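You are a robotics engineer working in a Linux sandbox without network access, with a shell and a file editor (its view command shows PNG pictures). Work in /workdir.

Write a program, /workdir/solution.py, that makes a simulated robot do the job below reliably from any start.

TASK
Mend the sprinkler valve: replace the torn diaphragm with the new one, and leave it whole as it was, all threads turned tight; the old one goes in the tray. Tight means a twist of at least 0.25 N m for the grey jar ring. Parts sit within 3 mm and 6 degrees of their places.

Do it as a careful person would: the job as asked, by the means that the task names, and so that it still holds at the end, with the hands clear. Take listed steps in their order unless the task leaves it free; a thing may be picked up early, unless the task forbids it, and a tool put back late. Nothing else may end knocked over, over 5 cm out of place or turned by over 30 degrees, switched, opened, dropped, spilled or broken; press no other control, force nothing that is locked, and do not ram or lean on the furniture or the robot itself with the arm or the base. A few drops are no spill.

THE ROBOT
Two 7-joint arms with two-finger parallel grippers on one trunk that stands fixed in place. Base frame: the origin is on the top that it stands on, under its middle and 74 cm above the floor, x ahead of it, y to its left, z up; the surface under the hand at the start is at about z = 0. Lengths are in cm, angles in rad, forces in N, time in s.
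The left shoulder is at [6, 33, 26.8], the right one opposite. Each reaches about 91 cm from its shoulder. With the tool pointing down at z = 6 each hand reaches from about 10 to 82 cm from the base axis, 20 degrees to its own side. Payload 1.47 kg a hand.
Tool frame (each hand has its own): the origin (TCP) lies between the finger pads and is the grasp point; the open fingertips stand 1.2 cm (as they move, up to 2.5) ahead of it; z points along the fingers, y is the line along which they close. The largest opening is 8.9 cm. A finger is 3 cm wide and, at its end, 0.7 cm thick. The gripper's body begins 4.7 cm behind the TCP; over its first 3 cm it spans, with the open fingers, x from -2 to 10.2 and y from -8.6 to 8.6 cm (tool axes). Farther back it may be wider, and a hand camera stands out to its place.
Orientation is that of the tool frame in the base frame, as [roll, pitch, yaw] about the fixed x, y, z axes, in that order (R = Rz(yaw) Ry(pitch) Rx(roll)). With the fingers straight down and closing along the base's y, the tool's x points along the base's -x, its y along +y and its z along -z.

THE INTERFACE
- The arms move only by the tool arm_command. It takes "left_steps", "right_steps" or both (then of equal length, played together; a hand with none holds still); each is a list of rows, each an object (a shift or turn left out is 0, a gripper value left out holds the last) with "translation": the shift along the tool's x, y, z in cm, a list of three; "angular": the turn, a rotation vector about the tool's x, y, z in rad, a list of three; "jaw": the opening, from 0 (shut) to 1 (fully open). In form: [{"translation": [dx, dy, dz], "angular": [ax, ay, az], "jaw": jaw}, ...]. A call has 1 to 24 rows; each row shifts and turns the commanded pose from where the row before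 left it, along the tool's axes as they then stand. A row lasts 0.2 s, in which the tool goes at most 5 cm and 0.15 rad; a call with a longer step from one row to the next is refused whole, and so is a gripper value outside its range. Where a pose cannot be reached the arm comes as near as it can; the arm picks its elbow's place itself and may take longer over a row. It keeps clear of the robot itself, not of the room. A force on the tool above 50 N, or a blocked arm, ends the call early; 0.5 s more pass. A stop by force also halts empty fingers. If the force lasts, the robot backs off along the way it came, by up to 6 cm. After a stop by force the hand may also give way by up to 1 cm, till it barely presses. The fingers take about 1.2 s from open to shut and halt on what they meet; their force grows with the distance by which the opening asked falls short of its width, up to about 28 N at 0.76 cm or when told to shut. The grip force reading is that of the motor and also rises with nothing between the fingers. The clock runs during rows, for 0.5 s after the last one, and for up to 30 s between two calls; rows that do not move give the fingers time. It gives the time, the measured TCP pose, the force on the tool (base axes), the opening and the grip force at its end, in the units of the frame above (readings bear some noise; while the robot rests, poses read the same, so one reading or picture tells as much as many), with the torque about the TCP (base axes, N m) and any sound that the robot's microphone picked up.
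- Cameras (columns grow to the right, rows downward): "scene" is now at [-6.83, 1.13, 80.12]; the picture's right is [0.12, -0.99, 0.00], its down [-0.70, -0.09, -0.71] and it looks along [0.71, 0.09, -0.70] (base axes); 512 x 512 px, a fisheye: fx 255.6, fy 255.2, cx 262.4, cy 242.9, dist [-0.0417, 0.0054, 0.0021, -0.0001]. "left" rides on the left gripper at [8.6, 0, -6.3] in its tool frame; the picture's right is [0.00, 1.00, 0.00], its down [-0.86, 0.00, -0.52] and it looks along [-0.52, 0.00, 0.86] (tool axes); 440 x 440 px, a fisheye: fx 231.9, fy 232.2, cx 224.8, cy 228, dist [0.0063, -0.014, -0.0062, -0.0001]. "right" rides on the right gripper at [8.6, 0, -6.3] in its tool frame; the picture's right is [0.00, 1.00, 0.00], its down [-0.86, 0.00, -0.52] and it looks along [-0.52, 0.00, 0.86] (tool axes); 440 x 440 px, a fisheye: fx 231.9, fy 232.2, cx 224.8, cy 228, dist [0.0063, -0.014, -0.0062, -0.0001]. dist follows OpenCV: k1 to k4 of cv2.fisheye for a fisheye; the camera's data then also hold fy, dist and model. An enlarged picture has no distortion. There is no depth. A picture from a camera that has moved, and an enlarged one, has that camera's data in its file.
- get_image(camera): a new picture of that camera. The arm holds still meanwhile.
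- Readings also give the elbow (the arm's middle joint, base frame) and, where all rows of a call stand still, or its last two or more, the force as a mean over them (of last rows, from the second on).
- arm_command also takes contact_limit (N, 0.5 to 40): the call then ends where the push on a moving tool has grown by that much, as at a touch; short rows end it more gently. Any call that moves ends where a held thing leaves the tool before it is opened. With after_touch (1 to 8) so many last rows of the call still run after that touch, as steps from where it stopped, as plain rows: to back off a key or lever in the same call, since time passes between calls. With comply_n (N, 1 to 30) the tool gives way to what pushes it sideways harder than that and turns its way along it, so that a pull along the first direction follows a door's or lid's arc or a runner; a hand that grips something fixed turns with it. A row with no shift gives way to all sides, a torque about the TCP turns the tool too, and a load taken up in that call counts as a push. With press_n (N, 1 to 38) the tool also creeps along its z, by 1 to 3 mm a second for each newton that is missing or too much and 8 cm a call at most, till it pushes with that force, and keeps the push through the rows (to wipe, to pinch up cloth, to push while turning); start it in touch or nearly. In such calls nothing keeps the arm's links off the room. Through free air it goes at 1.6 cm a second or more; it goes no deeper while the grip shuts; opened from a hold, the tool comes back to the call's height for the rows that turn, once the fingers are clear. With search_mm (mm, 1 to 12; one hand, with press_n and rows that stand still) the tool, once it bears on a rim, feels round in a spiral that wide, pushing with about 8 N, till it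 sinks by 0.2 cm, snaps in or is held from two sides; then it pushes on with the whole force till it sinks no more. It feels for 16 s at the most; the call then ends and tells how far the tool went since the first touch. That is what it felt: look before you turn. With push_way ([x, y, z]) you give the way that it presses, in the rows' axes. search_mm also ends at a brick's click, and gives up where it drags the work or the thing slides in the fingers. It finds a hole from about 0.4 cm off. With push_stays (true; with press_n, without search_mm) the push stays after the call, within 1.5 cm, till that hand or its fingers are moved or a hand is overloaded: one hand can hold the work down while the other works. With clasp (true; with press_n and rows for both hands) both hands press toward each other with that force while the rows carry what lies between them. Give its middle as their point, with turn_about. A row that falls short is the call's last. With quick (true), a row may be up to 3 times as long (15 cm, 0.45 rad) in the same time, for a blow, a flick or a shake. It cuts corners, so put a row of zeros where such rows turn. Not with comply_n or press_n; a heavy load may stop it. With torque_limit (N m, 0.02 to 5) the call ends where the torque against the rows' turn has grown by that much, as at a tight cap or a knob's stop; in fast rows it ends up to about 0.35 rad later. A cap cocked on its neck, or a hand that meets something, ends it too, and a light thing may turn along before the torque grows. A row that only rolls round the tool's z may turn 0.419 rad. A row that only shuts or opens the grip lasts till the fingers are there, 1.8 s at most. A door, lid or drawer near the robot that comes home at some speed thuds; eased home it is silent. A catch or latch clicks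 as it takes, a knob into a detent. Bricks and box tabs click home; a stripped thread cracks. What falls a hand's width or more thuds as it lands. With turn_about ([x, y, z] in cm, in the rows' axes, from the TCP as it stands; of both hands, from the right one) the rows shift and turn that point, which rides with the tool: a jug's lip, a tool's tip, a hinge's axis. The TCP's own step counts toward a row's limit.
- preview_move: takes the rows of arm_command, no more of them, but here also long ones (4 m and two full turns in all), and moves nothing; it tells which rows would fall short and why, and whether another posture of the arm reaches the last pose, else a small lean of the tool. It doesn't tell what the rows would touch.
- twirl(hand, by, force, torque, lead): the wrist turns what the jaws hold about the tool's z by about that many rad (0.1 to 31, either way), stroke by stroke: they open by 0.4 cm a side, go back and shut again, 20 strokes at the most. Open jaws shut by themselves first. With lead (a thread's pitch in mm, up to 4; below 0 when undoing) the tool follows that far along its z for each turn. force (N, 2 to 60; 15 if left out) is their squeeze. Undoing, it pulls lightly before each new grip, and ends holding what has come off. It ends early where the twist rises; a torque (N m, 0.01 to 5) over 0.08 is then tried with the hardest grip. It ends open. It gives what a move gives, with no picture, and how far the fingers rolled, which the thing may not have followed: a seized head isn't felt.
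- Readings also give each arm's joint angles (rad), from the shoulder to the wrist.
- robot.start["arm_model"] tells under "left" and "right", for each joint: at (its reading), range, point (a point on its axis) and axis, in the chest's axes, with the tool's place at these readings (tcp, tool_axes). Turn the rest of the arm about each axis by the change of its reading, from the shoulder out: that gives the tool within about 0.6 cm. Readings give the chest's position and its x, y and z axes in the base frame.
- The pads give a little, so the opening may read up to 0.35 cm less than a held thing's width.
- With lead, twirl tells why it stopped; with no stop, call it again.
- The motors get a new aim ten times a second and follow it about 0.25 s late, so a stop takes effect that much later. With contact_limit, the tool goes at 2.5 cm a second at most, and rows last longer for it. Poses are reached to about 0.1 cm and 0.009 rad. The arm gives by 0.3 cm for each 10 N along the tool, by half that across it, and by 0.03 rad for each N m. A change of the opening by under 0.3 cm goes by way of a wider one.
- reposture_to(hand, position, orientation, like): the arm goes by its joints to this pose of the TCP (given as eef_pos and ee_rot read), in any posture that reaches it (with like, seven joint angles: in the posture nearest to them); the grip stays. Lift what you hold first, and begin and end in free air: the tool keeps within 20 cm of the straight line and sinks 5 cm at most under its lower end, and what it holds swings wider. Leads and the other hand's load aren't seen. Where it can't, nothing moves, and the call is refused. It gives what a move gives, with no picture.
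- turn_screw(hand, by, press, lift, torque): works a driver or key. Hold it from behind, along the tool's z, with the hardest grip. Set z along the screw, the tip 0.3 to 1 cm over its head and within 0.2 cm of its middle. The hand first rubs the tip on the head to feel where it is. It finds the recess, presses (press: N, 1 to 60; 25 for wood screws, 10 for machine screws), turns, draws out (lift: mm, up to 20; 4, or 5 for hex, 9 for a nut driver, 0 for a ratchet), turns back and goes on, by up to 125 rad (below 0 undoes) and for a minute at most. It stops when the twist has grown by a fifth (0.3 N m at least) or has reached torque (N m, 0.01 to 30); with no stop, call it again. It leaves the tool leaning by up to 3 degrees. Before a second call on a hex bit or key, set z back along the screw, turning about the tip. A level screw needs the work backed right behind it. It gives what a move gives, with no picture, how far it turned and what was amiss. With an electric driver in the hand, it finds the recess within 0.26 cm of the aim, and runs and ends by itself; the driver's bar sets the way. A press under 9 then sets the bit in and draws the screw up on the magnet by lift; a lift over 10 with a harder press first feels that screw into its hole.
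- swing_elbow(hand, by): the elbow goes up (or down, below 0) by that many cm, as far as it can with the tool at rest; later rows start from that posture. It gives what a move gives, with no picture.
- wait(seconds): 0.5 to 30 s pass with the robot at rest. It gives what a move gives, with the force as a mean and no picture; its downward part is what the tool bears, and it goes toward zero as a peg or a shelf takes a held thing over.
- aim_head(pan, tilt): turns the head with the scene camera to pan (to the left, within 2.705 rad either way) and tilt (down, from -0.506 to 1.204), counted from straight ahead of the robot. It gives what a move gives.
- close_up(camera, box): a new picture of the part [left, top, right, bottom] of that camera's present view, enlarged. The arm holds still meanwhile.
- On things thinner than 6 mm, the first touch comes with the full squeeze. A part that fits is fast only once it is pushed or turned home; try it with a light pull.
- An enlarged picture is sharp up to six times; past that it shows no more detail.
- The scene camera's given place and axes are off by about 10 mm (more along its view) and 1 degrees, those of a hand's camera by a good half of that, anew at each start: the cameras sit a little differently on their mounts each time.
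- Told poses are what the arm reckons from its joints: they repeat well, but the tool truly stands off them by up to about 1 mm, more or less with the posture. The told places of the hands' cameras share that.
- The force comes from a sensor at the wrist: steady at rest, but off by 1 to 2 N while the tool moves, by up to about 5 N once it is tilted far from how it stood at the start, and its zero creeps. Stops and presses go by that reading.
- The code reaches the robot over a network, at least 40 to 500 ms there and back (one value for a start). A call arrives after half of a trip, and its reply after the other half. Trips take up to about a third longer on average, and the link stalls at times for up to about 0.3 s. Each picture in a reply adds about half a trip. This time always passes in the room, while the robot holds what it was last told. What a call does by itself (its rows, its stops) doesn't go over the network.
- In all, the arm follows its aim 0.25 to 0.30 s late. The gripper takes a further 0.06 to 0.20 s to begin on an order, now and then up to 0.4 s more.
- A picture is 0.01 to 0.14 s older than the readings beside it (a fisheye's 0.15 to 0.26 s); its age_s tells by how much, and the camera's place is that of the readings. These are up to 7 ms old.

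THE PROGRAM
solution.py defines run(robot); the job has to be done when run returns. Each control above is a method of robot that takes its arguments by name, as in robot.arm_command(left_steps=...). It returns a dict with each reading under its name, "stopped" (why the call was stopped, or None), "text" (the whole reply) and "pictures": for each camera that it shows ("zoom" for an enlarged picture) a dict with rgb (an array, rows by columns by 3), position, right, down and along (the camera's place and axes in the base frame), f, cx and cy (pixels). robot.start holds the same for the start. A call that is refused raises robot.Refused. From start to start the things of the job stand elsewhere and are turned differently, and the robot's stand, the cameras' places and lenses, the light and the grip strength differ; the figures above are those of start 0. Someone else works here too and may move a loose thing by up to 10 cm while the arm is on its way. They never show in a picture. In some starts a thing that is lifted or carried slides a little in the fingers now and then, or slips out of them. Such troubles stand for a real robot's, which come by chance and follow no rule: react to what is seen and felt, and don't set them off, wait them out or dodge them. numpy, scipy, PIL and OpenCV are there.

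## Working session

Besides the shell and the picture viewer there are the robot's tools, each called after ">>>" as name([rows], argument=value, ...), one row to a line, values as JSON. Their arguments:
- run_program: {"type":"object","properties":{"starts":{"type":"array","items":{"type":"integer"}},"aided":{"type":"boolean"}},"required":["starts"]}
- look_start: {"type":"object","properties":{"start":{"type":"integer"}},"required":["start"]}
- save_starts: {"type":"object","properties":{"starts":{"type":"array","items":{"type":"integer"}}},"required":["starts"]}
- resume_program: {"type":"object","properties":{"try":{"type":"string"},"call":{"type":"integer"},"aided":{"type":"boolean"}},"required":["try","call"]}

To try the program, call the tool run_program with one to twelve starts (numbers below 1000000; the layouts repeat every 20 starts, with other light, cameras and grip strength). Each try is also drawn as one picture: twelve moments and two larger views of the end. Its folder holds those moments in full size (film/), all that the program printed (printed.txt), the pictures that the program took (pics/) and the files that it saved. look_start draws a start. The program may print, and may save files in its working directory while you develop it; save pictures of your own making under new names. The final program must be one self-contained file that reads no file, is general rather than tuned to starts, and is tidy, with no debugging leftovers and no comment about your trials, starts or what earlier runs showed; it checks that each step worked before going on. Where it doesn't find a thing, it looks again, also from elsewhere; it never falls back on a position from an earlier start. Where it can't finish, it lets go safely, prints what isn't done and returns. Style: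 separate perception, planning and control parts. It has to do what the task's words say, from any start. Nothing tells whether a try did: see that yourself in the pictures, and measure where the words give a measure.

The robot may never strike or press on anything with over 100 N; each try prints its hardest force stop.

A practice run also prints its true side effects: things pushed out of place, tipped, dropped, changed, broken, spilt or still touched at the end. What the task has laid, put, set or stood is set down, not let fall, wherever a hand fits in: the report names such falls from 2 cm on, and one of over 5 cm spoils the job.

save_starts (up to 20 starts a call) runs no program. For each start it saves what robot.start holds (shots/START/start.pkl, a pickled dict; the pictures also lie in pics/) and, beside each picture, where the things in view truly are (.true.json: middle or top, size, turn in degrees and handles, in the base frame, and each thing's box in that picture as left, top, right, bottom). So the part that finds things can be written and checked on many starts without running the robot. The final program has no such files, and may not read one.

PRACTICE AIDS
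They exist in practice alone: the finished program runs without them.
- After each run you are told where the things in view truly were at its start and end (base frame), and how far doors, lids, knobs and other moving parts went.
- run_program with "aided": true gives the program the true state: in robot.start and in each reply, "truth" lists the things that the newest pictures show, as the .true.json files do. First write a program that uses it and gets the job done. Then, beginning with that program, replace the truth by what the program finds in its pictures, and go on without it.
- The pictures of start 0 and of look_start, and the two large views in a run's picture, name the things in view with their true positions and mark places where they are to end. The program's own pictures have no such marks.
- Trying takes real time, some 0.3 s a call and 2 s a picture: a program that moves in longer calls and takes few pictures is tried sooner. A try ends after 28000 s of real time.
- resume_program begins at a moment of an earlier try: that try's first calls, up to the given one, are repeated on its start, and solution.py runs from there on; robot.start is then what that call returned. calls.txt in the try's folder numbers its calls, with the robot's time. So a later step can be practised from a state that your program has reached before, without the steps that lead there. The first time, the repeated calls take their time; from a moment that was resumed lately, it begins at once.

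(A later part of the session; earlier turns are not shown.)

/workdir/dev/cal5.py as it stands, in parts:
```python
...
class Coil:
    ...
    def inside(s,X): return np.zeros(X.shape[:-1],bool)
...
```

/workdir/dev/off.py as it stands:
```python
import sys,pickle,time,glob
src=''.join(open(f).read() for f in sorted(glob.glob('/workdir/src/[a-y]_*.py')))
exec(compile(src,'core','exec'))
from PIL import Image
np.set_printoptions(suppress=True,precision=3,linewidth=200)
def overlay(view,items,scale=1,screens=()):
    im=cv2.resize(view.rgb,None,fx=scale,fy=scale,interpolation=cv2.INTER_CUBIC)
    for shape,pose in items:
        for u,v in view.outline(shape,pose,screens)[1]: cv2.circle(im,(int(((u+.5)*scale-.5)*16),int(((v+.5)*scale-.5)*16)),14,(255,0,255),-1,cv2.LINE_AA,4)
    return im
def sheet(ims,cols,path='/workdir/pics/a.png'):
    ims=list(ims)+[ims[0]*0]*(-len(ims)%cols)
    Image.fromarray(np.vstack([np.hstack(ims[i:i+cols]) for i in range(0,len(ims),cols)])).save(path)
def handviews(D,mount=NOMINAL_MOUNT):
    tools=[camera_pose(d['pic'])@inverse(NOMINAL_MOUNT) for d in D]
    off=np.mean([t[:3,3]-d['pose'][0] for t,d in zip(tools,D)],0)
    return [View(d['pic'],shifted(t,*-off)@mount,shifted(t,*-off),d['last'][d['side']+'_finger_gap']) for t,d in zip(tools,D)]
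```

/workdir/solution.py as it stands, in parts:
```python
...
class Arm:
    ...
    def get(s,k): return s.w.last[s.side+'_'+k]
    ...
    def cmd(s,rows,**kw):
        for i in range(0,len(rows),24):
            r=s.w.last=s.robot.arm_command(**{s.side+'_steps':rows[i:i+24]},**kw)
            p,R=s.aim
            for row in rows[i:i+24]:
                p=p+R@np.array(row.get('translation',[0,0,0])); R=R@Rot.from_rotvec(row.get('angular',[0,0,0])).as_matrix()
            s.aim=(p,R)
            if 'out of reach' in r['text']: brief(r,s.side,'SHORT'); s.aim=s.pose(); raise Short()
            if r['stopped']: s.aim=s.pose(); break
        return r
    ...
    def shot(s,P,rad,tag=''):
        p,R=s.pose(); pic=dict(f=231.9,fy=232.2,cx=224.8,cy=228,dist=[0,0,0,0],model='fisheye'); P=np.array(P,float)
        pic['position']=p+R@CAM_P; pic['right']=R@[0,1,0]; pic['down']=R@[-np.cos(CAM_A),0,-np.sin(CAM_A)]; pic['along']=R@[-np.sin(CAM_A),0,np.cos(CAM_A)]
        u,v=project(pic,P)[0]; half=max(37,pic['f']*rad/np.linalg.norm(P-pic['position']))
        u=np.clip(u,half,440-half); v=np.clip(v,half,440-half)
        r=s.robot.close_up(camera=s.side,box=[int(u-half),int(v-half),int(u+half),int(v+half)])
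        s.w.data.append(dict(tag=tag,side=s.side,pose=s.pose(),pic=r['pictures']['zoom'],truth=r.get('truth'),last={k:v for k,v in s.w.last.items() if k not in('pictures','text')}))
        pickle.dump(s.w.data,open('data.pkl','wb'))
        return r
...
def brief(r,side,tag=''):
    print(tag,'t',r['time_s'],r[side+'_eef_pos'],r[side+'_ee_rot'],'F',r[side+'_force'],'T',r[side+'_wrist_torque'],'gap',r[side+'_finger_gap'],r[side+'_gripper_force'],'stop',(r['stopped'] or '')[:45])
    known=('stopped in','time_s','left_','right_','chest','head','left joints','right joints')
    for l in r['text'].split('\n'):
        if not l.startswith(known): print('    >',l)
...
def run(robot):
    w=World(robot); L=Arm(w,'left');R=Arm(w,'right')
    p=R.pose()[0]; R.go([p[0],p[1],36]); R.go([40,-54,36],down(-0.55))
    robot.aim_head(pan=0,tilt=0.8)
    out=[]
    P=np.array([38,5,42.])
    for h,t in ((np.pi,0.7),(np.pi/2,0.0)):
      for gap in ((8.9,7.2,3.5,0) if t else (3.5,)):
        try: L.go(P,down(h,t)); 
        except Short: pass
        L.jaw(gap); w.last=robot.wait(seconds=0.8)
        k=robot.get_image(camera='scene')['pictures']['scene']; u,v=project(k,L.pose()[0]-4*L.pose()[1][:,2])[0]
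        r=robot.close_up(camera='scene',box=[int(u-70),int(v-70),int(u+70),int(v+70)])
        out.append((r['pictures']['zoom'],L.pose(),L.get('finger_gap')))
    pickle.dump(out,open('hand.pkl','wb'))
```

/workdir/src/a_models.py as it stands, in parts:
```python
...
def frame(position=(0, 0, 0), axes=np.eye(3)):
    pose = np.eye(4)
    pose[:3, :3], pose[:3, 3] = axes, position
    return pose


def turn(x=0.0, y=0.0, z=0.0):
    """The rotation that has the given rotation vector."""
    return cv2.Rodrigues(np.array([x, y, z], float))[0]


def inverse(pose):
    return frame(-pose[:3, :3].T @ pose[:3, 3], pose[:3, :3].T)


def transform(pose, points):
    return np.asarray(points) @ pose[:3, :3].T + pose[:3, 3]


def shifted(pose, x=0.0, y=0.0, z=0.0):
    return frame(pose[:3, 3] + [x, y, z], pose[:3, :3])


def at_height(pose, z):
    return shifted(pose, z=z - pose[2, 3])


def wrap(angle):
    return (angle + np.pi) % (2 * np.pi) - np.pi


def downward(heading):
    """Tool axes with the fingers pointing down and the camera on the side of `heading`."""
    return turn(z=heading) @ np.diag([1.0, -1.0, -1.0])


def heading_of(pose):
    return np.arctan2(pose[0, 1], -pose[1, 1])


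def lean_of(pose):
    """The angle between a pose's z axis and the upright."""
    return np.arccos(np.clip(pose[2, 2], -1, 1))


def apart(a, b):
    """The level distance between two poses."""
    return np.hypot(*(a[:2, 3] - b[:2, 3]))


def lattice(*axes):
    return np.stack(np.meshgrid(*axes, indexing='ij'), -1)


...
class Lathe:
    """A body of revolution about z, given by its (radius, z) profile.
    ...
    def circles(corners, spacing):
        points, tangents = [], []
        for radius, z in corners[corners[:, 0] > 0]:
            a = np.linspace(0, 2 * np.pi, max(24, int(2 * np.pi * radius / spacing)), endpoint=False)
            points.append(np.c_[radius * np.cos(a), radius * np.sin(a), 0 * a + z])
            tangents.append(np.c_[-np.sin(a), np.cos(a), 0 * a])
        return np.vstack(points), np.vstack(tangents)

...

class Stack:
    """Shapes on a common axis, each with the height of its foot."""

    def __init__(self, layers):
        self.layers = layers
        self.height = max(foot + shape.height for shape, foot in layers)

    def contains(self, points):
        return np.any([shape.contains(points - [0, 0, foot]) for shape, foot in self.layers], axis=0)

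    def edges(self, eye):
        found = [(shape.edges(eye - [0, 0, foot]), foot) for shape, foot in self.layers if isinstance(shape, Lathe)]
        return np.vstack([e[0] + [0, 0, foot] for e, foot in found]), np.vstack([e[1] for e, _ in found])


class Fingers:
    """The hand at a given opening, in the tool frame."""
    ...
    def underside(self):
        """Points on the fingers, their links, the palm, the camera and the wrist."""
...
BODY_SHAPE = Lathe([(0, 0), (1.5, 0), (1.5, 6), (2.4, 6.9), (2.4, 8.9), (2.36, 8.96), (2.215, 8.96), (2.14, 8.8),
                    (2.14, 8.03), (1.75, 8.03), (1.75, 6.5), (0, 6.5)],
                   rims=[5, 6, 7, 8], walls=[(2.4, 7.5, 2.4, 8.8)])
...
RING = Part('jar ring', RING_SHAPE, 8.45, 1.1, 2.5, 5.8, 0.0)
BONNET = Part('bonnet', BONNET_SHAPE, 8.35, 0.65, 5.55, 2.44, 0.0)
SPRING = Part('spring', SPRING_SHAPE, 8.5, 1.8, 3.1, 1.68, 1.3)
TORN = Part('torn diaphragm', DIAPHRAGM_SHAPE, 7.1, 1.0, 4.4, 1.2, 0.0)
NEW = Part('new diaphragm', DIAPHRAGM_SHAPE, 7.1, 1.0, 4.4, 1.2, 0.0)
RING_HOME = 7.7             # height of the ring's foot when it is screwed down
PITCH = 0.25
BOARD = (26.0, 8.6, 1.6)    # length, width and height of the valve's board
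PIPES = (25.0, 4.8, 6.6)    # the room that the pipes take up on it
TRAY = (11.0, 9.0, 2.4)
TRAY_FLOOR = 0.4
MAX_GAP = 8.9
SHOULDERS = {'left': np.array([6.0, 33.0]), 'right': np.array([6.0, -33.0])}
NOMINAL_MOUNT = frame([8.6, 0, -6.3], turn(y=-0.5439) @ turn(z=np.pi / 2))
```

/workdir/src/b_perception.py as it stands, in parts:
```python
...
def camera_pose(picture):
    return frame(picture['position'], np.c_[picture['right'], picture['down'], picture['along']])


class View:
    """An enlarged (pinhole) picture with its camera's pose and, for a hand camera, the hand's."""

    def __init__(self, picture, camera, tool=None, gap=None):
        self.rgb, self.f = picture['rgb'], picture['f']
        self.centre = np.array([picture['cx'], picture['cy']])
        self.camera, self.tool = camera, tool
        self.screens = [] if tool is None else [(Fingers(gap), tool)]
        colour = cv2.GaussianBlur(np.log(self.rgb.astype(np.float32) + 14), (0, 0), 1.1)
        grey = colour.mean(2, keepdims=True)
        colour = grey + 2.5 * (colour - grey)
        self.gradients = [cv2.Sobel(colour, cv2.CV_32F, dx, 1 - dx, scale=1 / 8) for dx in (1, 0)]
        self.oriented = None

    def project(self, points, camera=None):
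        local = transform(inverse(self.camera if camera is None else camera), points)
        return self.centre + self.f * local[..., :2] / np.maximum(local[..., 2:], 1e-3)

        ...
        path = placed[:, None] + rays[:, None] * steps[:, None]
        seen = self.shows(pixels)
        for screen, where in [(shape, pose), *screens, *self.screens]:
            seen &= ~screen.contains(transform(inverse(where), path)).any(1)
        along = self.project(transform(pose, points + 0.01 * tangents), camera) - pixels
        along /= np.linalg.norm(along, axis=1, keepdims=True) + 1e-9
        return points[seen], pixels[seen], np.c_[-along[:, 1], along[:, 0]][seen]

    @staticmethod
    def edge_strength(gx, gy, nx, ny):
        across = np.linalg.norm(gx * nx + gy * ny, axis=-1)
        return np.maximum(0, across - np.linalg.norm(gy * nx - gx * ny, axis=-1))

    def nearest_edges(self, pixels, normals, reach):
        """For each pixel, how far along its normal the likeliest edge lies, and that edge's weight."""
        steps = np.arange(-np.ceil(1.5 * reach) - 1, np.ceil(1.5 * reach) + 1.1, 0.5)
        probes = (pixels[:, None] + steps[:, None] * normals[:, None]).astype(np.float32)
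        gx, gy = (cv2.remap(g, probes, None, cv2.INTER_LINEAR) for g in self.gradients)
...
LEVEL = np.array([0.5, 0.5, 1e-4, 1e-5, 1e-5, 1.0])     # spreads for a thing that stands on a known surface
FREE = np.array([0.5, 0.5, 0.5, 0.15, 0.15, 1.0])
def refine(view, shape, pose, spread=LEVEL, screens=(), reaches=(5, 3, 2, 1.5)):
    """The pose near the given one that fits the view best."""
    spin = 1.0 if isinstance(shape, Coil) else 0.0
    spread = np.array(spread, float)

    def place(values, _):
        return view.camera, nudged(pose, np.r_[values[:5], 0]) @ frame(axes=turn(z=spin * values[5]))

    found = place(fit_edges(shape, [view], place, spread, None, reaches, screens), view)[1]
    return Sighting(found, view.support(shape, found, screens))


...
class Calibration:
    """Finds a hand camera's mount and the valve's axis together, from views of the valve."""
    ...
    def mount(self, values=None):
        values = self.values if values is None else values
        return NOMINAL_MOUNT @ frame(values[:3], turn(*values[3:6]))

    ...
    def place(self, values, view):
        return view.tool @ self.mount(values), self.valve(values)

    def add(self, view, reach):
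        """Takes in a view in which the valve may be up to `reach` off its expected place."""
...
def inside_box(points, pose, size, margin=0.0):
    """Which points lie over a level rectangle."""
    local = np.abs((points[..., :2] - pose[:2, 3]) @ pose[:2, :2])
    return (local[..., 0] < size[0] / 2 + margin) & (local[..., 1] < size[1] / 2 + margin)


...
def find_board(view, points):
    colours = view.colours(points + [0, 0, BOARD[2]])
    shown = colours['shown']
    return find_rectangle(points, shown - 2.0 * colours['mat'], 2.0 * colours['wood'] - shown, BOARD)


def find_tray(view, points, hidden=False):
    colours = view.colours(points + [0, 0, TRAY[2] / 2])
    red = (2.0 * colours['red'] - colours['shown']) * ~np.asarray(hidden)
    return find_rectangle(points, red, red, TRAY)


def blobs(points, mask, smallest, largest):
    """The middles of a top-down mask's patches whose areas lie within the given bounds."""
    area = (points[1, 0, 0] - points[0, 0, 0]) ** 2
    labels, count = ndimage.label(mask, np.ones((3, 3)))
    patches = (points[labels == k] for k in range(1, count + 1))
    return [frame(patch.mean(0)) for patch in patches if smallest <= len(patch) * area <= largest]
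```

View /workdir/pics/a.png

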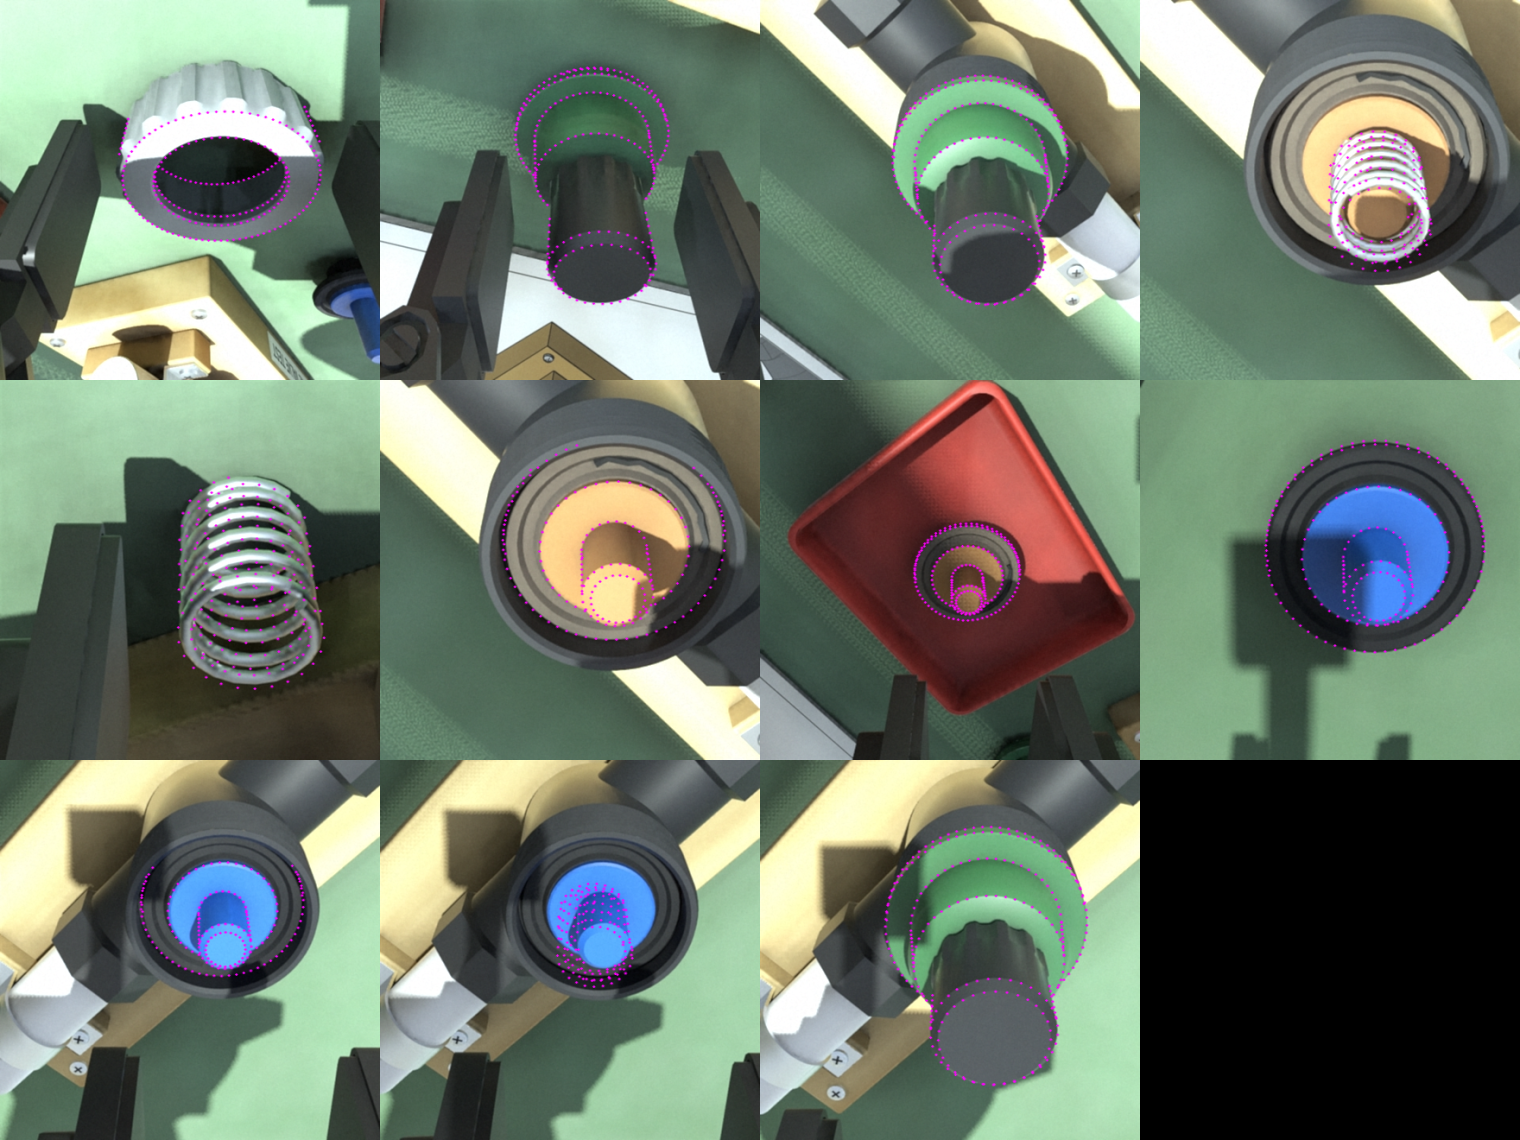

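```bash
cd /workdir/src; python - <<'E'
s=open('a_models.py').read()
s=s.replace('''class Stack:
    """Shapes on''','''class Plate:
    """The top of a box that stands on z = 0."""

    def __init__(self, length, width, height):
        corners = np.array([[-1, -1], [1, -1], [1, 1], [-1, 1], [-1, -1]]) * [length / 2, width / 2]
        sides = [np.linspace(a, b, int(np.hypot(*(b - a)) / 0.4))[2:-2] for a, b in zip(corners, corners[1:])]
        self.points = np.pad(np.vstack(sides), ((0, 0), (0, 1)), constant_values=height)
        self.tangents = np.pad(np.vstack([np.gradient(side, axis=0) for side in sides]), ((0, 0), (0, 1)))

    def contains(self, points):
        return np.zeros(points.shape[:-1], bool)

    def edges(self, eye):
        return self.points, self.tangents


class Stack:
    """Shapes on''')
open('a_models.py','w').write(s)
s=open('b_perception.py').read()
s=s.replace("spin = 1.0 if isinstance(shape, Coil) else 0.0","spin = 1.0 if isinstance(shape, (Coil, Plate)) else 0.0")
s=s.replace('''    def __init__(self, picture, camera, tool=None, gap=None):''','''    def __init__(self, picture, camera, tool=None, gap=MAX_GAP):''')
s=s.replace('''    @staticmethod
    def edge_strength''','''    def screened(self, points, screens=()):
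        """Which points the fingers, or what they hold, hide."""
        rays = points - self.camera[:3, 3]
        rays = rays / np.linalg.norm(rays, axis=-1, keepdims=True)
        hidden = np.zeros(points.shape[:-1], bool)
        for distance in np.arange(6, 16, 0.25):
            for screen, where in [*screens, *self.screens]:
                hidden |= screen.contains(transform(inverse(where), self.camera[:3, 3] + distance * rays))
        return ndimage.binary_dilation(hidden, iterations=3)

    @staticmethod
    def edge_strength''')
s=s.replace('''def blobs(points''','''def patch_around(pose, half, cell):
    """A top-down grid of points on the mat."""
    steps = np.arange(-half, half + cell / 2, cell)
    return lattice(pose[0, 3] + steps, pose[1, 3] + steps, [0.0])[:, :, 0]


def blue_share(view, pose):
    """How much of a diaphragm's plate and stem looks blue."""
    points = transform(pose, Lathe.circles(np.array([[1.0, 1.4], [0.3, 3.2], [0.5, 2.3]]), 0.2)[0])
    red, _, blue = cv2.remap(view.rgb, view.project(points)[None].astype(np.float32), None, cv2.INTER_LINEAR)[0].T + 6.0
    return np.mean(blue > 1.35 * red)


def blobs(points''')
open('b_perception.py','w').write(s)
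E
cat > c_planning.py <<'E'
# ======================================================================================
# Planning
# ======================================================================================

class Obstacles:
    """Distances to what stands on the table, from a grid of heights."""

    def __init__(self, table, heights):
        self.table, self.heights = table, heights
        self.levels = np.unique(heights[heights > 0])
        self.distances = np.stack([cv2.distanceTransform((heights < level).astype(np.uint8), cv2.DIST_L2, 5)
                                   for level in self.levels], -1) * table.CELL - table.CELL / 2

    def room(self, points):
        """The distance from each point to the nearest obstacle."""
        above = np.maximum(0, points[..., 2:] - self.levels)
        return np.hypot(np.maximum(0, self.distances[self.table.cells(points)]), above).min(-1)

    def hide(self, points, eye):
        """Which points on the mat lie under or behind an obstacle for a camera at `eye`."""
        hidden = np.zeros(points.shape[:-1], bool)
        for z in np.arange(0.1, min(self.levels[-1], eye[2]), 0.5):
            hidden |= self.heights[self.table.cells(points + (eye - points) * z / eye[2])] > z
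        return hidden


class Table:
    """What is known of the table: the valve's board, the tray, the loose parts and other things."""
    CELL = 0.5
    POINTS = lattice(np.arange(-4, 66, CELL), np.arange(-48, 48, CELL), [0.0])[:, :, 0]
    CLUTTER_HEIGHT = 4.5
    CARD_SLOPE, CARD_HEIGHT = 2.1, 28.0

    def __init__(self, board, tray):
        self.board, self.tray = board, tray
        self.inside = [TORN, SPRING, BONNET, RING]
        self.loose = {}
        self.clutter = np.zeros(self.POINTS.shape[:2])
        self.bare = np.zeros(self.POINTS.shape[:2], bool)

    def cells(self, points):
        index = np.round((points[..., :2] - self.POINTS[0, 0, :2]) / self.CELL).astype(int)
        return tuple(np.clip(index[..., k], 0, self.POINTS.shape[k] - 1) for k in (0, 1))

    def distance_from(self, xy):
        return np.linalg.norm(self.POINTS[..., :2] - xy, axis=-1)

    def stack(self, without=None, ring_foot=RING.seat):
        """The valve's body with the parts that are in it."""
        parts = [part for part in self.inside if part is not without]
        return Stack([(BODY_SHAPE, 0)] + [(p.shape, ring_foot if p is RING else p.seat) for p in parts])

    def obstacles(self, without=None, clutter=True):
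        heights = self.clutter * clutter

        def put(mask, height):
            heights[mask] = np.maximum(heights[mask], height)

        put(inside_box(self.POINTS, self.board, BOARD), BOARD[2])
        put(inside_box(self.POINTS, self.board, PIPES), PIPES[2])
        for shape, foot in self.stack(without).layers:
            put(self.distance_from(self.board[:2, 3]) < shape.radius, foot + shape.height)
        if self.tray is not None:
            put(inside_box(self.POINTS, self.tray, TRAY) & ~inside_box(self.POINTS, self.tray, TRAY, -0.6), TRAY[2])
        for part, pose in self.loose.items():
            if part is not without:
                hull = transform(pose, part.shape.hull)
                corners = cv2.convexHull(np.stack(self.cells(hull)[::-1], 1).astype(np.int32))
                put(cv2.fillConvexPoly(np.zeros(heights.shape, np.uint8), corners, 1) > 0, round(hull[:, 2].max(), 1))
        return Obstacles(self, heights)

    def unexplained(self, view, points, colours, margin, clutter=True):
        """Which points on the mat show neither the mat nor something known."""
        known = self.obstacles(clutter=clutter).hide(points, view.camera[:3, 3])
        if self.tray is not None:
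            known |= inside_box(points, self.tray, TRAY)
        cell = points[1, 0, 0] - points[0, 0, 0]
        return colours['shown'] & ~colours['mat'] & (ndimage.distance_transform_edt(~known) * cell > margin)

    def survey(self, view):
        """Notes the bare mat and takes all else that the head camera shows for an obstacle."""
        colours = view.colours(self.POINTS)
        self.bare = colours['mat']
        robot = (self.POINTS[..., 0] < 15) & (np.abs(self.POINTS[..., 1]) < 6.5)
        for shoulder in SHOULDERS.values():
            robot |= self.distance_from(shoulder) < 14
        other = self.unexplained(view, self.POINTS, colours, 1.3, clutter=False) & ~robot
        other = ndimage.binary_opening(other, np.ones((2, 2)))
        self.clutter = other * self.CLUTTER_HEIGHT
        beyond = self.POINTS[..., 0] > self.board[0, 3] + 2
        labels, count = ndimage.label(ndimage.binary_opening(other & beyond, np.ones((9, 9))))
        for label in range(1, count + 1):
            self.add_card(labels == label)

    def add_card(self, silhouette):
        """Takes a large silhouette that runs out of the far side of the map for a card leaning back."""
        if not silhouette[-6:].any():
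            return
        corners = cv2.convexHull(np.argwhere(silhouette)[:, ::-1].astype(np.int32))
        card = cv2.fillConvexPoly(np.zeros(silhouette.shape, np.uint8), corners, 1) > 0
        heights = np.minimum(self.CARD_HEIGHT, np.ceil(1 + self.CARD_SLOPE * self.CELL * np.cumsum(card, 0))) * card
        self.clutter = np.maximum(self.clutter, ndimage.maximum_filter(heights, (1, 5)))

    def on_card(self, pose):
        return self.clutter[self.cells(pose[:3, 3])] > self.CLUTTER_HEIGHT

    def parking_spots(self, part, side):
        """Bare places for a part, the best first: roomy, near the valve and easy to reach."""
        room = self.obstacles(without=part).room(self.POINTS)
        room = np.minimum(room, ndimage.distance_transform_edt(self.bare) * self.CELL + 1) - part.shape.radius
        reach = self.distance_from(SHOULDERS[side])
        cost = (0.25 * self.distance_from(self.board[:2, 3]) - np.minimum(room, 5.0)
                + 0.6 * np.maximum(0, 28 - reach) + 0.6 * np.maximum(0, 20 - self.distance_from([0, 0])))
        cost[(room < 1.5) | (self.POINTS[..., 0] < 10)] = np.inf
        while np.isfinite(cost.min()):
            spot = self.POINTS[np.unravel_index(cost.argmin(), cost.shape)]
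            cost[self.distance_from(spot[:2]) < 4] = np.inf
            yield frame(spot)


def outward(side, pose):
    """The heading away from an arm's base, at which its wrist is in the middle of its range."""
    x, y = pose[:2, 3] - SHOULDERS[side]
    return np.arctan2(y, x)


def tool_for(place, heading, grip):
    """The tool pose that stands a part upright at a place; `grip` is the part's pose in the tool frame."""
    axis = downward(heading) @ grip[:3, 2]
    pivot = np.cross(axis, [0, 0, 1])
    axes = turn(*pivot / max(np.linalg.norm(pivot), 1e-9) * np.arccos(np.clip(axis[2], -1, 1))) @ downward(heading)
    return frame(place[:3, 3] - axes @ grip[:3, 3], axes)


def plain_grip(part):
    return frame([0, 0, part.grip], np.diag([1.0, -1.0, -1.0]))


def rank_tools(obstacles, side, place, grip, gap, target_height):
    """Tool poses all round a place, the best first: the hand has room and its camera sees the place."""
    hand, ranked = Fingers(gap).underside(), []
    target = place[:3, 3] + [0, 0, target_height]
    for twist in np.linspace(-2.5, 2.5, 21):
        tool = tool_for(place, outward(side, place) + twist, grip)
        room = obstacles.room(transform(tool, hand)).min()
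        sight = obstacles.room(np.linspace(target, (tool @ NOMINAL_MOUNT)[:3, 3], 12)[2:]).min()
        if room > 0.2:
            ranked.append((0.2 * abs(twist) - min(room, 2.0) - 0.5 * min(sight, 1.5), len(ranked), tool))
    return [tool for *_, tool in sorted(ranked)]


def between(side, start, target, step, swing, twist=None):
    """Poses along a straight move, turning the way that keeps the wrist in its range.

    `twist` is about how far the wrist is turned from its middle at the start, where that is known.
    """
    first = outward(side, start) + (twist or 0.0)
    first += wrap(heading_of(start) - first)
    sweep = outward(side, target) + wrap(heading_of(target) - outward(side, target)) - first
    if abs(wrap(sweep)) < 0.3:
        sweep = wrap(sweep)
    rest = Rotation.from_matrix(start[:3, :3].T @ turn(z=-sweep) @ target[:3, :3]).as_rotvec()
    shift = target[:3, 3] - start[:3, 3]
    count = max(1, int(np.ceil(max(np.linalg.norm(shift) / step, (abs(sweep) + np.linalg.norm(rest)) / swing))))
    return [frame(start[:3, 3] + shift * t, turn(z=sweep * t) @ start[:3, :3] @ turn(*rest * t))
            for t in np.arange(1, count + 1) / count]


def plan_route(obstacles, side, start, target, body, detour=False):
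    """Waypoints up, across and down, as low as leaves room for `body` (points in the tool frame)."""
    stops = [start, target]
    if detour:
        middle = between(side, start, target, 5, 0.5)
        stops.insert(1, shifted(middle[len(middle) // 2], x=10))
    swept = np.vstack([transform(at_height(pose, 0), body) for a, b in zip(stops, stops[1:])
                       for pose in [a, *between(side, a, b, 1.5, 0.2)]])
    height = max(start[2, 3], target[2, 3], 6.5 - swept[:, 2].min())
    while height < 40 and obstacles.room(swept + [0, 0, height]).min() < 1.6:
        height += 0.5
    return [at_height(stop, height) for stop in stops] + [target]


E
cat > d_control.py <<'E'
# ======================================================================================
# Control
# ======================================================================================

class Trouble(Exception):
    """A step did not work out."""


class Dropped(Trouble):
    """The held part has left the fingers."""


class Link:
    """The robot, with its latest readings."""

    def __init__(self, robot):
        self.robot, self.readings, self.settled = robot, robot.start, False

    def act(self, control, **arguments):
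        try:
            self.readings = getattr(self.robot, control)(**arguments)
        except self.robot.Refused as refusal:
            raise Trouble(f'{control} was refused: {refusal}')
        self.settled = False
        return self.readings

    def settle(self):
        if not self.settled:
            self.act('wait', seconds=0.8)
            self.settled = True

    def close_up(self, camera, local, radius):
        """An enlarged picture of the ball of that radius round a point given in the camera's frame."""
        lens = self.robot.start['pictures'][camera]
        size = lens['rgb'].shape[0]
        aside = max(np.hypot(*local[:2]), 1e-6)
        middle = [lens['cx'], lens['cy']] + lens['f'] * np.arctan2(aside, local[2]) * local[:2] / aside
        half = np.clip(lens['f'] * np.arctan(radius / np.linalg.norm(local)), size / 12, size / 2.8)
        u, v = np.clip(middle, half, size - half)
        self.settle()
        box = [int(u - half), int(v - half), int(u + half), int(v + half)]
        return self.robot.close_up(camera=camera, box=box)['pictures']['zoom']


class Arm:
    """One arm with its gripper and its camera."""

    def __init__(self, link, side):
        self.link, self.side = link, side
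        self.sign = 1 if side == 'left' else -1
        self.offsets = []           # of the tool's place as the camera's data give it, from its reading
        self.mount = NOMINAL_MOUNT
        self.valve = None           # the valve's axis as this arm sees it, once its camera is calibrated
        self.part = self.grip = None
        self.aim = self.pose

    def reading(self, name):
        return self.link.readings[f'{self.side}_{name}']

    @property
    def pose(self):
        offset = np.mean(self.offsets, 0) if self.offsets else 0
        axes = Rotation.from_euler('xyz', self.reading('ee_rot')).as_matrix()
        return frame(np.array(self.reading('eef_pos')) + offset, axes)

    @property
    def gap(self):
        return self.reading('finger_gap')

    @property
    def twist(self):
        return self.sign * self.reading('joint angles')[6]

    def body(self, gap=None):
        """Points on the hand and on what it holds, in the tool frame."""
        points = Fingers(self.gap if gap is None else gap).underside()
        return points if self.part is None else np.vstack([points, transform(self.grip, self.part.shape.hull[::3])])

    def look(self, point, radius):
        self.link.settle()
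        picture = self.link.close_up(self.side, transform(inverse(self.pose @ self.mount), point), radius)
        tool = camera_pose(picture) @ inverse(NOMINAL_MOUNT)
        before = self.pose
        self.offsets.append(tool[:3, 3] - self.reading('eef_pos'))
        self.aim = shifted(self.aim, *(self.pose - before)[:3, 3])
        return View(picture, tool @ self.mount, tool, self.gap)

    @staticmethod
    def rows(start, poses):
        steps = [inverse(a) @ b for a, b in zip([start, *poses], poses)]
        return [{'translation': step[:3, 3].tolist(), 'angular': Rotation.from_matrix(step[:3, :3]).as_rotvec().tolist()}
                for step in steps]

    def can_follow(self, route):
        poses = [self.aim]
        for k, stop in enumerate(route):
            poses += between(self.side, poses[-1], stop, 9.0, 0.6, self.twist if k < 2 else None)
        if len(poses) > 25:
            poses = [poses[k] for k in np.linspace(0, len(poses) - 1, 25).round().astype(int)]
        try:
            preview = self.link.robot.preview_move(**{f'{self.side}_steps': self.rows(poses[0], poses[1:])})
        except self.link.robot.Refused:
            return False
        return 'fall short' not in preview['text']

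    def command(self, rows, **options):
        """Sends rows and checks that a held part is still there; tells whether the call was stopped."""
        reply = self.link.act('arm_command', **{f'{self.side}_steps': rows}, **options)
        short = 'out of reach' in reply['text']
        if reply['stopped'] or short:
            self.aim = self.pose
        if self.part is not None and self.gap < self.part.width - 0.3:
            raise Dropped(f'the {self.part.name} slipped out of the fingers')
        if short:
            raise Trouble(f'the {self.side} arm fell short')
        return bool(reply['stopped'])

    def follow(self, poses, **options):
        for k in range(0, len(poses), 24):
            rows = self.rows(self.aim, poses[k:k + 24])
            self.aim = poses[k:k + 24][-1]
            if self.command(rows, **options):
                return True
        return False

    def feel(self, target, force, step=0.15):
        """Moves straight toward a pose till something pushes back; tells whether it did."""
        return self.follow(between(self.side, self.aim, target, step, 0.05, self.twist), contact_limit=force)

    def move(self, target):
        """Moves straight to a pose through free air."""
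        if np.allclose(target, self.aim, atol=0.003):
            return
        step = 4.0 if self.part is None else 2.5
        if self.follow(between(self.side, self.aim, target, step, 0.14, self.twist)):
            raise Trouble(f'the {self.side} arm was stopped on its way')

    def roll(self, angle, rate=0.41, lead=0.0, **options):
        """Turns about the tool's z, following a thread of the given pitch."""
        turns = np.linspace(0, angle, int(np.ceil(abs(angle) / rate)) + 1)[1:]
        return self.follow([self.aim @ frame([0, 0, lead * a / (2 * np.pi)], turn(z=a)) for a in turns], **options)

    def set_gap(self, gap):
        self.command([{'jaw': min(1.0, gap / MAX_GAP)}])

    def release(self, gap):
        self.part = None
        self.set_gap(gap)

    def line_up(self, place):
        """Brings the foot of the held part over a place as closely as the arm can."""
        for _ in range(5):
            self.link.settle()
            error = (place - self.pose @ self.grip)[:2, 3]
            if np.hypot(*error) < 0.04:
                break
            self.move(shifted(self.aim, *0.8 * error))

    def press(self, force, **options):
        """Pushes along the tool's z with the given force."""
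        self.command([{'translation': [0, 0, 0]}] * 10, press_n=force, **options)
        self.aim = self.pose


E
cat > e_job.py <<'E'
# ======================================================================================
# The job
# ======================================================================================

SEEN = {RING: 0.5, BONNET: 0.55, SPRING: 0.42, TORN: 0.55, NEW: 0.55}     # the least support for a sighting
HELD = np.array([0.5, 0.5, 0.5, 0.15, 0.15, 1.0])
STROKE = 3.0
TIGHT = 0.45        # N m
ATTEMPTS = 6


def opening_for(part):
    return min(MAX_GAP, part.width + 1.6)


class Job:
    def __init__(self, robot):
        self.link = Link(robot)
        self.link.settle()
        self.arms = [Arm(self.link, 'left'), Arm(self.link, 'right')]
        self.arm = self.arms[0]
        self.table = None

    # ---- getting about ----------------------------------------------------------------

    def rest(self, arm):
        """Takes an arm up and out to its own side."""
        height = max(36.0, arm.aim[2, 3])
        arm.move(at_height(arm.aim, height))
        arm.move(frame([40, arm.sign * 54, height], downward(arm.sign * 0.55)))

    def travel(self, tools, rise=0.0, tries=8):
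        """Goes to `rise` over the first of the tool poses that is in reach and gives that pose, else None."""
        arm = self.arm
        obstacles = self.table.obstacles()
        remaining = list(tools)
        for _ in range(min(tries, len(remaining))):
            tool = remaining.pop(0)
            for detour in (False, True)[:1 + (min(tool[0, 3], arm.aim[0, 3]) < 18)]:
                route = plan_route(obstacles, arm.side, arm.aim, shifted(tool, z=rise), arm.body(), detour)
                if arm.can_follow([*route, tool]):
                    for stop in route:
                        arm.move(stop)
                    return tool
            remaining.sort(key=lambda other: abs(wrap(heading_of(other) - heading_of(tool))) < 0.4)
        return None

    def hover(self, place, height):
        """Goes over a place with the tool at that height; tells whether it could."""
        ahead = outward(self.arm.side, place)
        return self.travel([frame([*place[:2, 3], height], downward(ahead + twist))
                            for twist in (0, 1, -1, 2, -2)]) is not None

    def use(self, arm):
        """Changes to an arm, and calibrates its camera if that has not been done."""
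        if arm is not self.arm:
            self.rest(self.arm)
            self.arm = arm
        if arm.valve is None:
            self.calibrate()

    def other_arm(self):
        return self.arms[self.arm is self.arms[0]]

    # ---- looking ----------------------------------------------------------------------

    def head_view(self, point, radius):
        camera = camera_pose(self.link.robot.get_image(camera='scene')['pictures']['scene'])
        picture = self.link.close_up('scene', transform(inverse(camera), point), radius)
        return View(picture, camera_pose(picture))

    def survey(self):
        """Finds the valve, the tray and the new diaphragm with the head camera and maps the table."""
        for arm in self.arms:
            self.rest(arm)
        for pan, tilt in ((0, 1.19), (0.4, 1.0), (-0.4, 1.0)):
            self.link.act('aim_head', pan=pan, tilt=tilt)
            wide = self.head_view([27, 0, 0], 50)
            board = find_board(wide, Table.POINTS)
            self.table = Table(board.pose, None)
            shape = self.table.stack(ring_foot=RING_HOME)
            valve = locate(self.head_view(board.pose[:3, 3] + [0, 0, 10], 8), shape, [board.pose], 3, FREE * 0.3)
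            if board.support > 0.25 and valve.support > 0.35:
                break
        else:
            raise Trouble('the valve was not found')
        self.table.board = frame([*valve.pose[:2, 3], 0], board.pose[:3, :3])
        self.table.clutter += 20 * (Table.POINTS[..., 0] > board.pose[0, 3] + 14)
        self.use(self.arm)
        wide.camera = shifted(wide.camera, *(self.arm.valve - valve.pose)[:3, 3])
        self.table.board = frame(self.arm.valve[:3, 3], board.pose[:3, :3])
        self.table.board = refine(wide, Plate(*BOARD), self.table.board, [1e-4] * 5 + [0.1]).pose
        tray = find_tray(wide, Table.POINTS)
        self.table.tray = tray.pose if tray.support > 0.4 else None
        self.table.survey(wide)
        blue = blobs(Table.POINTS, wide.colours(Table.POINTS + [0, 0, 1.6])['blue'], 1, 16)
        blue = [pose for pose in blue if not self.table.on_card(pose)]
        if blue:
            self.table.loose[NEW] = min(blue, key=lambda pose: apart(pose, self.table.board))
            self.table.survey(wide)

    def calibrate(self):
        """Looks at the valve from several sides to learn its place and the hand camera's."""
        arm = self.arm
        shape = self.table.stack(ring_foot=RING_HOME)
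        calibration = Calibration(shape, frame(self.table.board[:3, 3]))
        arm.set_gap(MAX_GAP)
        poses = [(0, 12, 0), (0, 4, -1.9), (0, 4, 1.9), (5, 5, 0), (0, 2, 0), (0, 7, 1), (-4, 5, -1), (0, 9, -0.5)]
        for aside, rise, twist in poses:
            valve = calibration.valve()
            axes = downward(outward(arm.side, valve) + twist)
            if not calibration.views:
                rise = max(rise, 9)
            if self.travel([frame(valve[:3, 3] + [0, 0, shape.height + rise] + aside * axes[:, 1], axes)]) is None:
                continue
            doubt = 2.0 if calibration.views else 4.5
            calibration.add(arm.look(valve[:3, 3] + [0, 0, shape.height - 3], 3.2 + 0.8 * doubt), doubt)
            arm.mount = calibration.mount()
            self.table.board = frame(calibration.valve()[:3, 3], self.table.board[:3, :3])
            if len(calibration.views) >= 5 and np.median(calibration.finish()) > 0.5:
                arm.mount, arm.valve = calibration.mount(), calibration.valve()
                return
        raise Trouble(f'the {arm.side} camera could not be calibrated on the valve')

    def screens(self, part):
        return [(self.table.stack(without=part), self.arm.valve)]

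    def seat_of(self, part):
        return shifted(self.arm.valve, z=part.seat)

    def sight(self, part, guess, reach, spread=LEVEL):
        """Looks for a part near a pose with the hand camera; gives its pose or None."""
        radius = max(part.shape.radius, part.shape.height / 2) + reach + 0.5
        view = self.arm.look(transform(guess, [0, 0, part.shape.height / 2]), radius)
        found = locate(view, part.shape, [guess], reach, spread, self.screens(part))
        right_colour = part not in (NEW, TORN) or (blue_share(view, found.pose) > 0.3) == (part is NEW)
        return found.pose if found.support > SEEN[part] and right_colour else None

    def vantage_points(self, first):
        """Goes over a place and then over the rest of the table, giving a wide view from each."""
        spots = [frame([x, y, 0]) for x in (14, 34) for y in (-18, 0, 18)]
        for spot in [first] + sorted(spots, key=lambda spot: apart(spot, first)):
            reachable = frame([max(spot[0, 3], 17), spot[1, 3], 0])
            if self.hover(reachable, 24):
                yield spot, self.arm.look(spot[:3, 3], 19)

    def search(self, part):
        """Finds a loose part that is not where it was expected."""
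        last = self.table.loose.pop(part, self.table.board)
        for spot, view in self.vantage_points(last):
            points = patch_around(spot, 16, 0.2)
            odd = self.table.unexplained(view, points, view.colours(points), 0.5) & ~view.screened(points)
            for blob in sorted(blobs(points, ndimage.binary_closing(odd, iterations=2), 0.6, 70),
                               key=lambda blob: apart(blob, last))[:6]:
                pose = self.sight(part, blob, 3)
                if pose is not None:
                    self.table.loose[part] = pose
                    return
        raise Trouble(f'the {part.name} was not found')

    def find_tray(self):
        first = self.table.board if self.table.tray is None else self.table.tray
        for spot, view in self.vantage_points(first):
            points = patch_around(spot, 20, 0.4)
            held = [] if self.arm.part is None else [(self.arm.part.shape, view.tool @ self.arm.grip)]
            tray = find_tray(view, points, view.screened(points, held))
            if tray.support > 0.6:
                self.table.tray = tray.pose
                return
        raise Trouble('the tray was not found')

    def check_grip(self):
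        """Measures anew how the held part sits in the fingers."""
        arm = self.arm
        self.link.settle()
        pose = self.sight(arm.part, arm.pose @ arm.grip, 1.0, HELD)
        if pose is not None:
            arm.grip = inverse(arm.pose) @ pose

    # ---- handling ---------------------------------------------------------------------

    def take_from_valve(self, part):
        arm = self.arm
        arm.set_gap(opening_for(part))
        seat = self.seat_of(part)
        tool = self.travel([tool_for(seat, outward(arm.side, seat) + twist, plain_grip(part))
                            for twist in (0, 1, -1)], rise=4)
        if tool is None or arm.feel(tool, 6, 0.4):
            raise Trouble(f'the fingers did not get down to the {part.name}')
        self.grasp(part, seat)
        self.table.inside.remove(part)
        self.lift_out()

    def grasp(self, part, pose):
        arm = self.arm
        arm.set_gap(part.squeeze)
        if abs(arm.gap - part.width) > 0.25:
            arm.set_gap(opening_for(part))
            raise Trouble(f'the fingers did not get hold of the {part.name}')
        seen = self.sight(part, pose, 0.5)
        arm.part, arm.grip = part, inverse(arm.pose) @ (pose if seen is None else seen)

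    def lift_out(self):
        """Draws the held part straight up till it is clear of the valve."""
        arm = self.arm
        rise = self.table.stack().height + 1.0 - (arm.aim @ arm.grip)[2, 3]
        if arm.feel(shifted(arm.aim, z=rise), 8, 0.4):
            raise Trouble(f'the {arm.part.name} caught on the valve')

    def pick_up(self, part):
        """Takes a loose part from the table with the arm that reaches it."""
        for _ in range(ATTEMPTS):
            if part not in self.table.loose:
                self.search(part)
            arm, pose = self.arm, self.table.loose[part]
            arm.set_gap(opening_for(part))
            tools = rank_tools(self.table.obstacles(without=part), arm.side, pose, plain_grip(part),
                               opening_for(part), part.shape.height)
            tool = self.travel(tools, rise=6)
            if tool is None:
                self.use(self.other_arm())
                continue
            seen = self.sight(part, pose, 2.0)
            if seen is None:
                self.search(part)
                continue
            self.table.loose[part] = seen
            if apart(seen, pose) > 0.8:
                continue
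            tool = shifted(tool, *(seen - pose)[:3, 3])
            arm.move(at_height(tool, arm.aim[2, 3]))
            blocked = arm.feel(tool, 5, 0.4)
            pose = None if blocked else self.sight(part, seen, 1.0)
            if pose is not None and apart(pose, seen) < 0.35:
                self.grasp(part, pose)
                del self.table.loose[part]
                return
            arm.move(shifted(tool, z=6))
        raise Trouble(f'the {part.name} could not be picked up')

    def set_down(self, place):
        """Stands the held part on a place; tells whether it could get there and met the surface."""
        arm, part = self.arm, self.arm.part
        tools = rank_tools(self.table.obstacles(), arm.side, place, arm.grip, opening_for(part), part.shape.height)
        tool = self.travel(tools, rise=6.5, tries=4)
        if tool is None:
            return False
        self.check_grip()
        tool = tool_for(place, heading_of(tool), arm.grip)
        arm.move(shifted(tool, z=6.5))
        if not arm.feel(shifted(tool, z=1.0), 5, 0.4):
            touched = arm.feel(shifted(tool, z=-0.8), 2.5)
            if touched and arm.pose[2, 3] < tool[2, 3] + 0.3:
                pose = frame([*(arm.pose @ arm.grip)[:2, 3], place[2, 3]])
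                arm.release(opening_for(part))
                arm.move(shifted(arm.aim, z=5))
                seen = self.sight(part, pose, 1.0)
                self.table.loose[part] = pose if seen is None else seen
                return True
        arm.move(shifted(tool, z=6.5))
        return False

    def park(self):
        part = self.arm.part
        for _, spot in zip(range(10), self.table.parking_spots(part, self.arm.side)):
            if self.set_down(spot):
                return
        raise Trouble(f'no place was found for the {part.name}')

    def put_in_tray(self):
        for _ in range(3):
            self.find_tray()
            if self.set_down(frame([*self.table.tray[:2, 3], TRAY_FLOOR])):
                return
        raise Trouble('the tray could not be reached')

    def insert(self):
        """Lowers the held part onto its seat in the valve."""
        arm, part = self.arm, self.arm.part
        seat = self.seat_of(part)
        clear = self.table.stack().height + 1.8 - part.seat
        ahead = outward(arm.side, seat)
        tool = self.travel([tool_for(seat, ahead + twist, arm.grip) for twist in (0, 1, -1)], rise=clear)
        if tool is None:
            raise Trouble('the valve is out of reach')
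        heading = heading_of(tool)
        self.check_grip()
        arm.move(shifted(tool_for(seat, heading, arm.grip), z=clear))

        def seated():
            return (arm.pose @ arm.grip)[2, 3] < part.seat + 0.25

        for attempt in range(4):
            arm.feel(shifted(tool_for(seat, heading, arm.grip), z=part.entry + 0.5), 4, 0.4)
            self.check_grip()
            arm.move(shifted(tool_for(seat, heading, arm.grip), z=part.entry + 0.5))
            arm.line_up(seat)
            arm.feel(shifted(arm.aim, z=-part.entry - 0.7), 2.5)
            if not seated():
                arm.press(6, **({'comply_n': 1} if attempt < 2 else {'search_mm': 3}))
            if seated():
                return
            arm.move(shifted(arm.aim, z=part.entry + 0.5 + part.seat - (arm.aim @ arm.grip)[2, 3]))
        raise Trouble(f'the {part.name} did not go in')

    def is_seated(self, part, foot):
        pose = self.sight(part, shifted(self.arm.valve, z=foot), 0.5, FREE)
        return pose is not None and abs(pose[2, 3] - foot) < 0.3 and lean_of(pose) < 0.08

    def install(self, part):
        self.pick_up(part)
        self.insert()
        self.arm.release(opening_for(part))
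        self.table.inside.append(part)
        self.arm.move(shifted(self.arm.aim, z=4))
        if not self.is_seated(part, part.seat):
            raise Trouble(f'the {part.name} is not seated')

    # ---- the ring's thread ------------------------------------------------------------

    def reach_ring(self, foot, twist):
        """Brings the open fingers round the ring, with the wrist turned by `twist`."""
        arm = self.arm
        arm.set_gap(opening_for(RING))
        tool = tool_for(shifted(arm.valve, z=foot), outward(arm.side, arm.valve) + twist, plain_grip(RING))
        if apart(arm.aim, tool) < 0.6 and abs(arm.aim[2, 3] - tool[2, 3]) < 1.2:
            arm.move(at_height(tool_for(arm.valve, heading_of(arm.aim), plain_grip(RING)), tool[2, 3]))
            arm.roll(wrap(heading_of(arm.aim) - outward(arm.side, arm.valve)) - twist)
        elif self.travel([tool], rise=6) is None or arm.feel(tool, 6, 0.4):
            raise Trouble('the fingers did not get down to the ring')

    def unscrew_ring(self):
        arm, foot = self.arm, RING_HOME
        for _ in range(16):
            self.reach_ring(foot, -STROKE / 2)
            arm.set_gap(RING.squeeze)
            if abs(arm.gap - RING.width) > 0.3:
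                raise Trouble('the fingers did not get hold of the ring')
            arm.roll(-STROKE, rate=0.3, lead=PITCH)
            foot = min(RING.seat, foot + PITCH * STROKE / (2 * np.pi))
            if not arm.feel(shifted(arm.aim, z=0.6), 5):
                arm.part, arm.grip = RING, plain_grip(RING)
                self.table.inside.remove(RING)
                self.lift_out()
                return
        raise Trouble('the ring did not come off')

    def screw_ring(self):
        arm, foot = self.arm, RING.seat
        for _ in range(12):
            self.reach_ring(foot, STROKE / 2)
            arm.set_gap(RING.squeeze)
            if arm.roll(STROKE, rate=0.3, lead=PITCH, torque_limit=0.12):
                break
            foot = max(RING_HOME, foot - PITCH * STROKE / (2 * np.pi))
        self.reach_ring(RING_HOME, STROKE / 2)
        reply = self.link.act('twirl', hand=arm.side, by=4, force=30, torque=TIGHT, lead=10 * PITCH)
        arm.aim = arm.pose
        arm.set_gap(opening_for(RING))
        arm.move(shifted(arm.aim, z=6))
        if 'rose to the torque' not in reply['text'] or not self.is_seated(RING, RING_HOME):
            raise Trouble('the ring is not tight')

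    # ---- the steps --------------------------------------------------------------------

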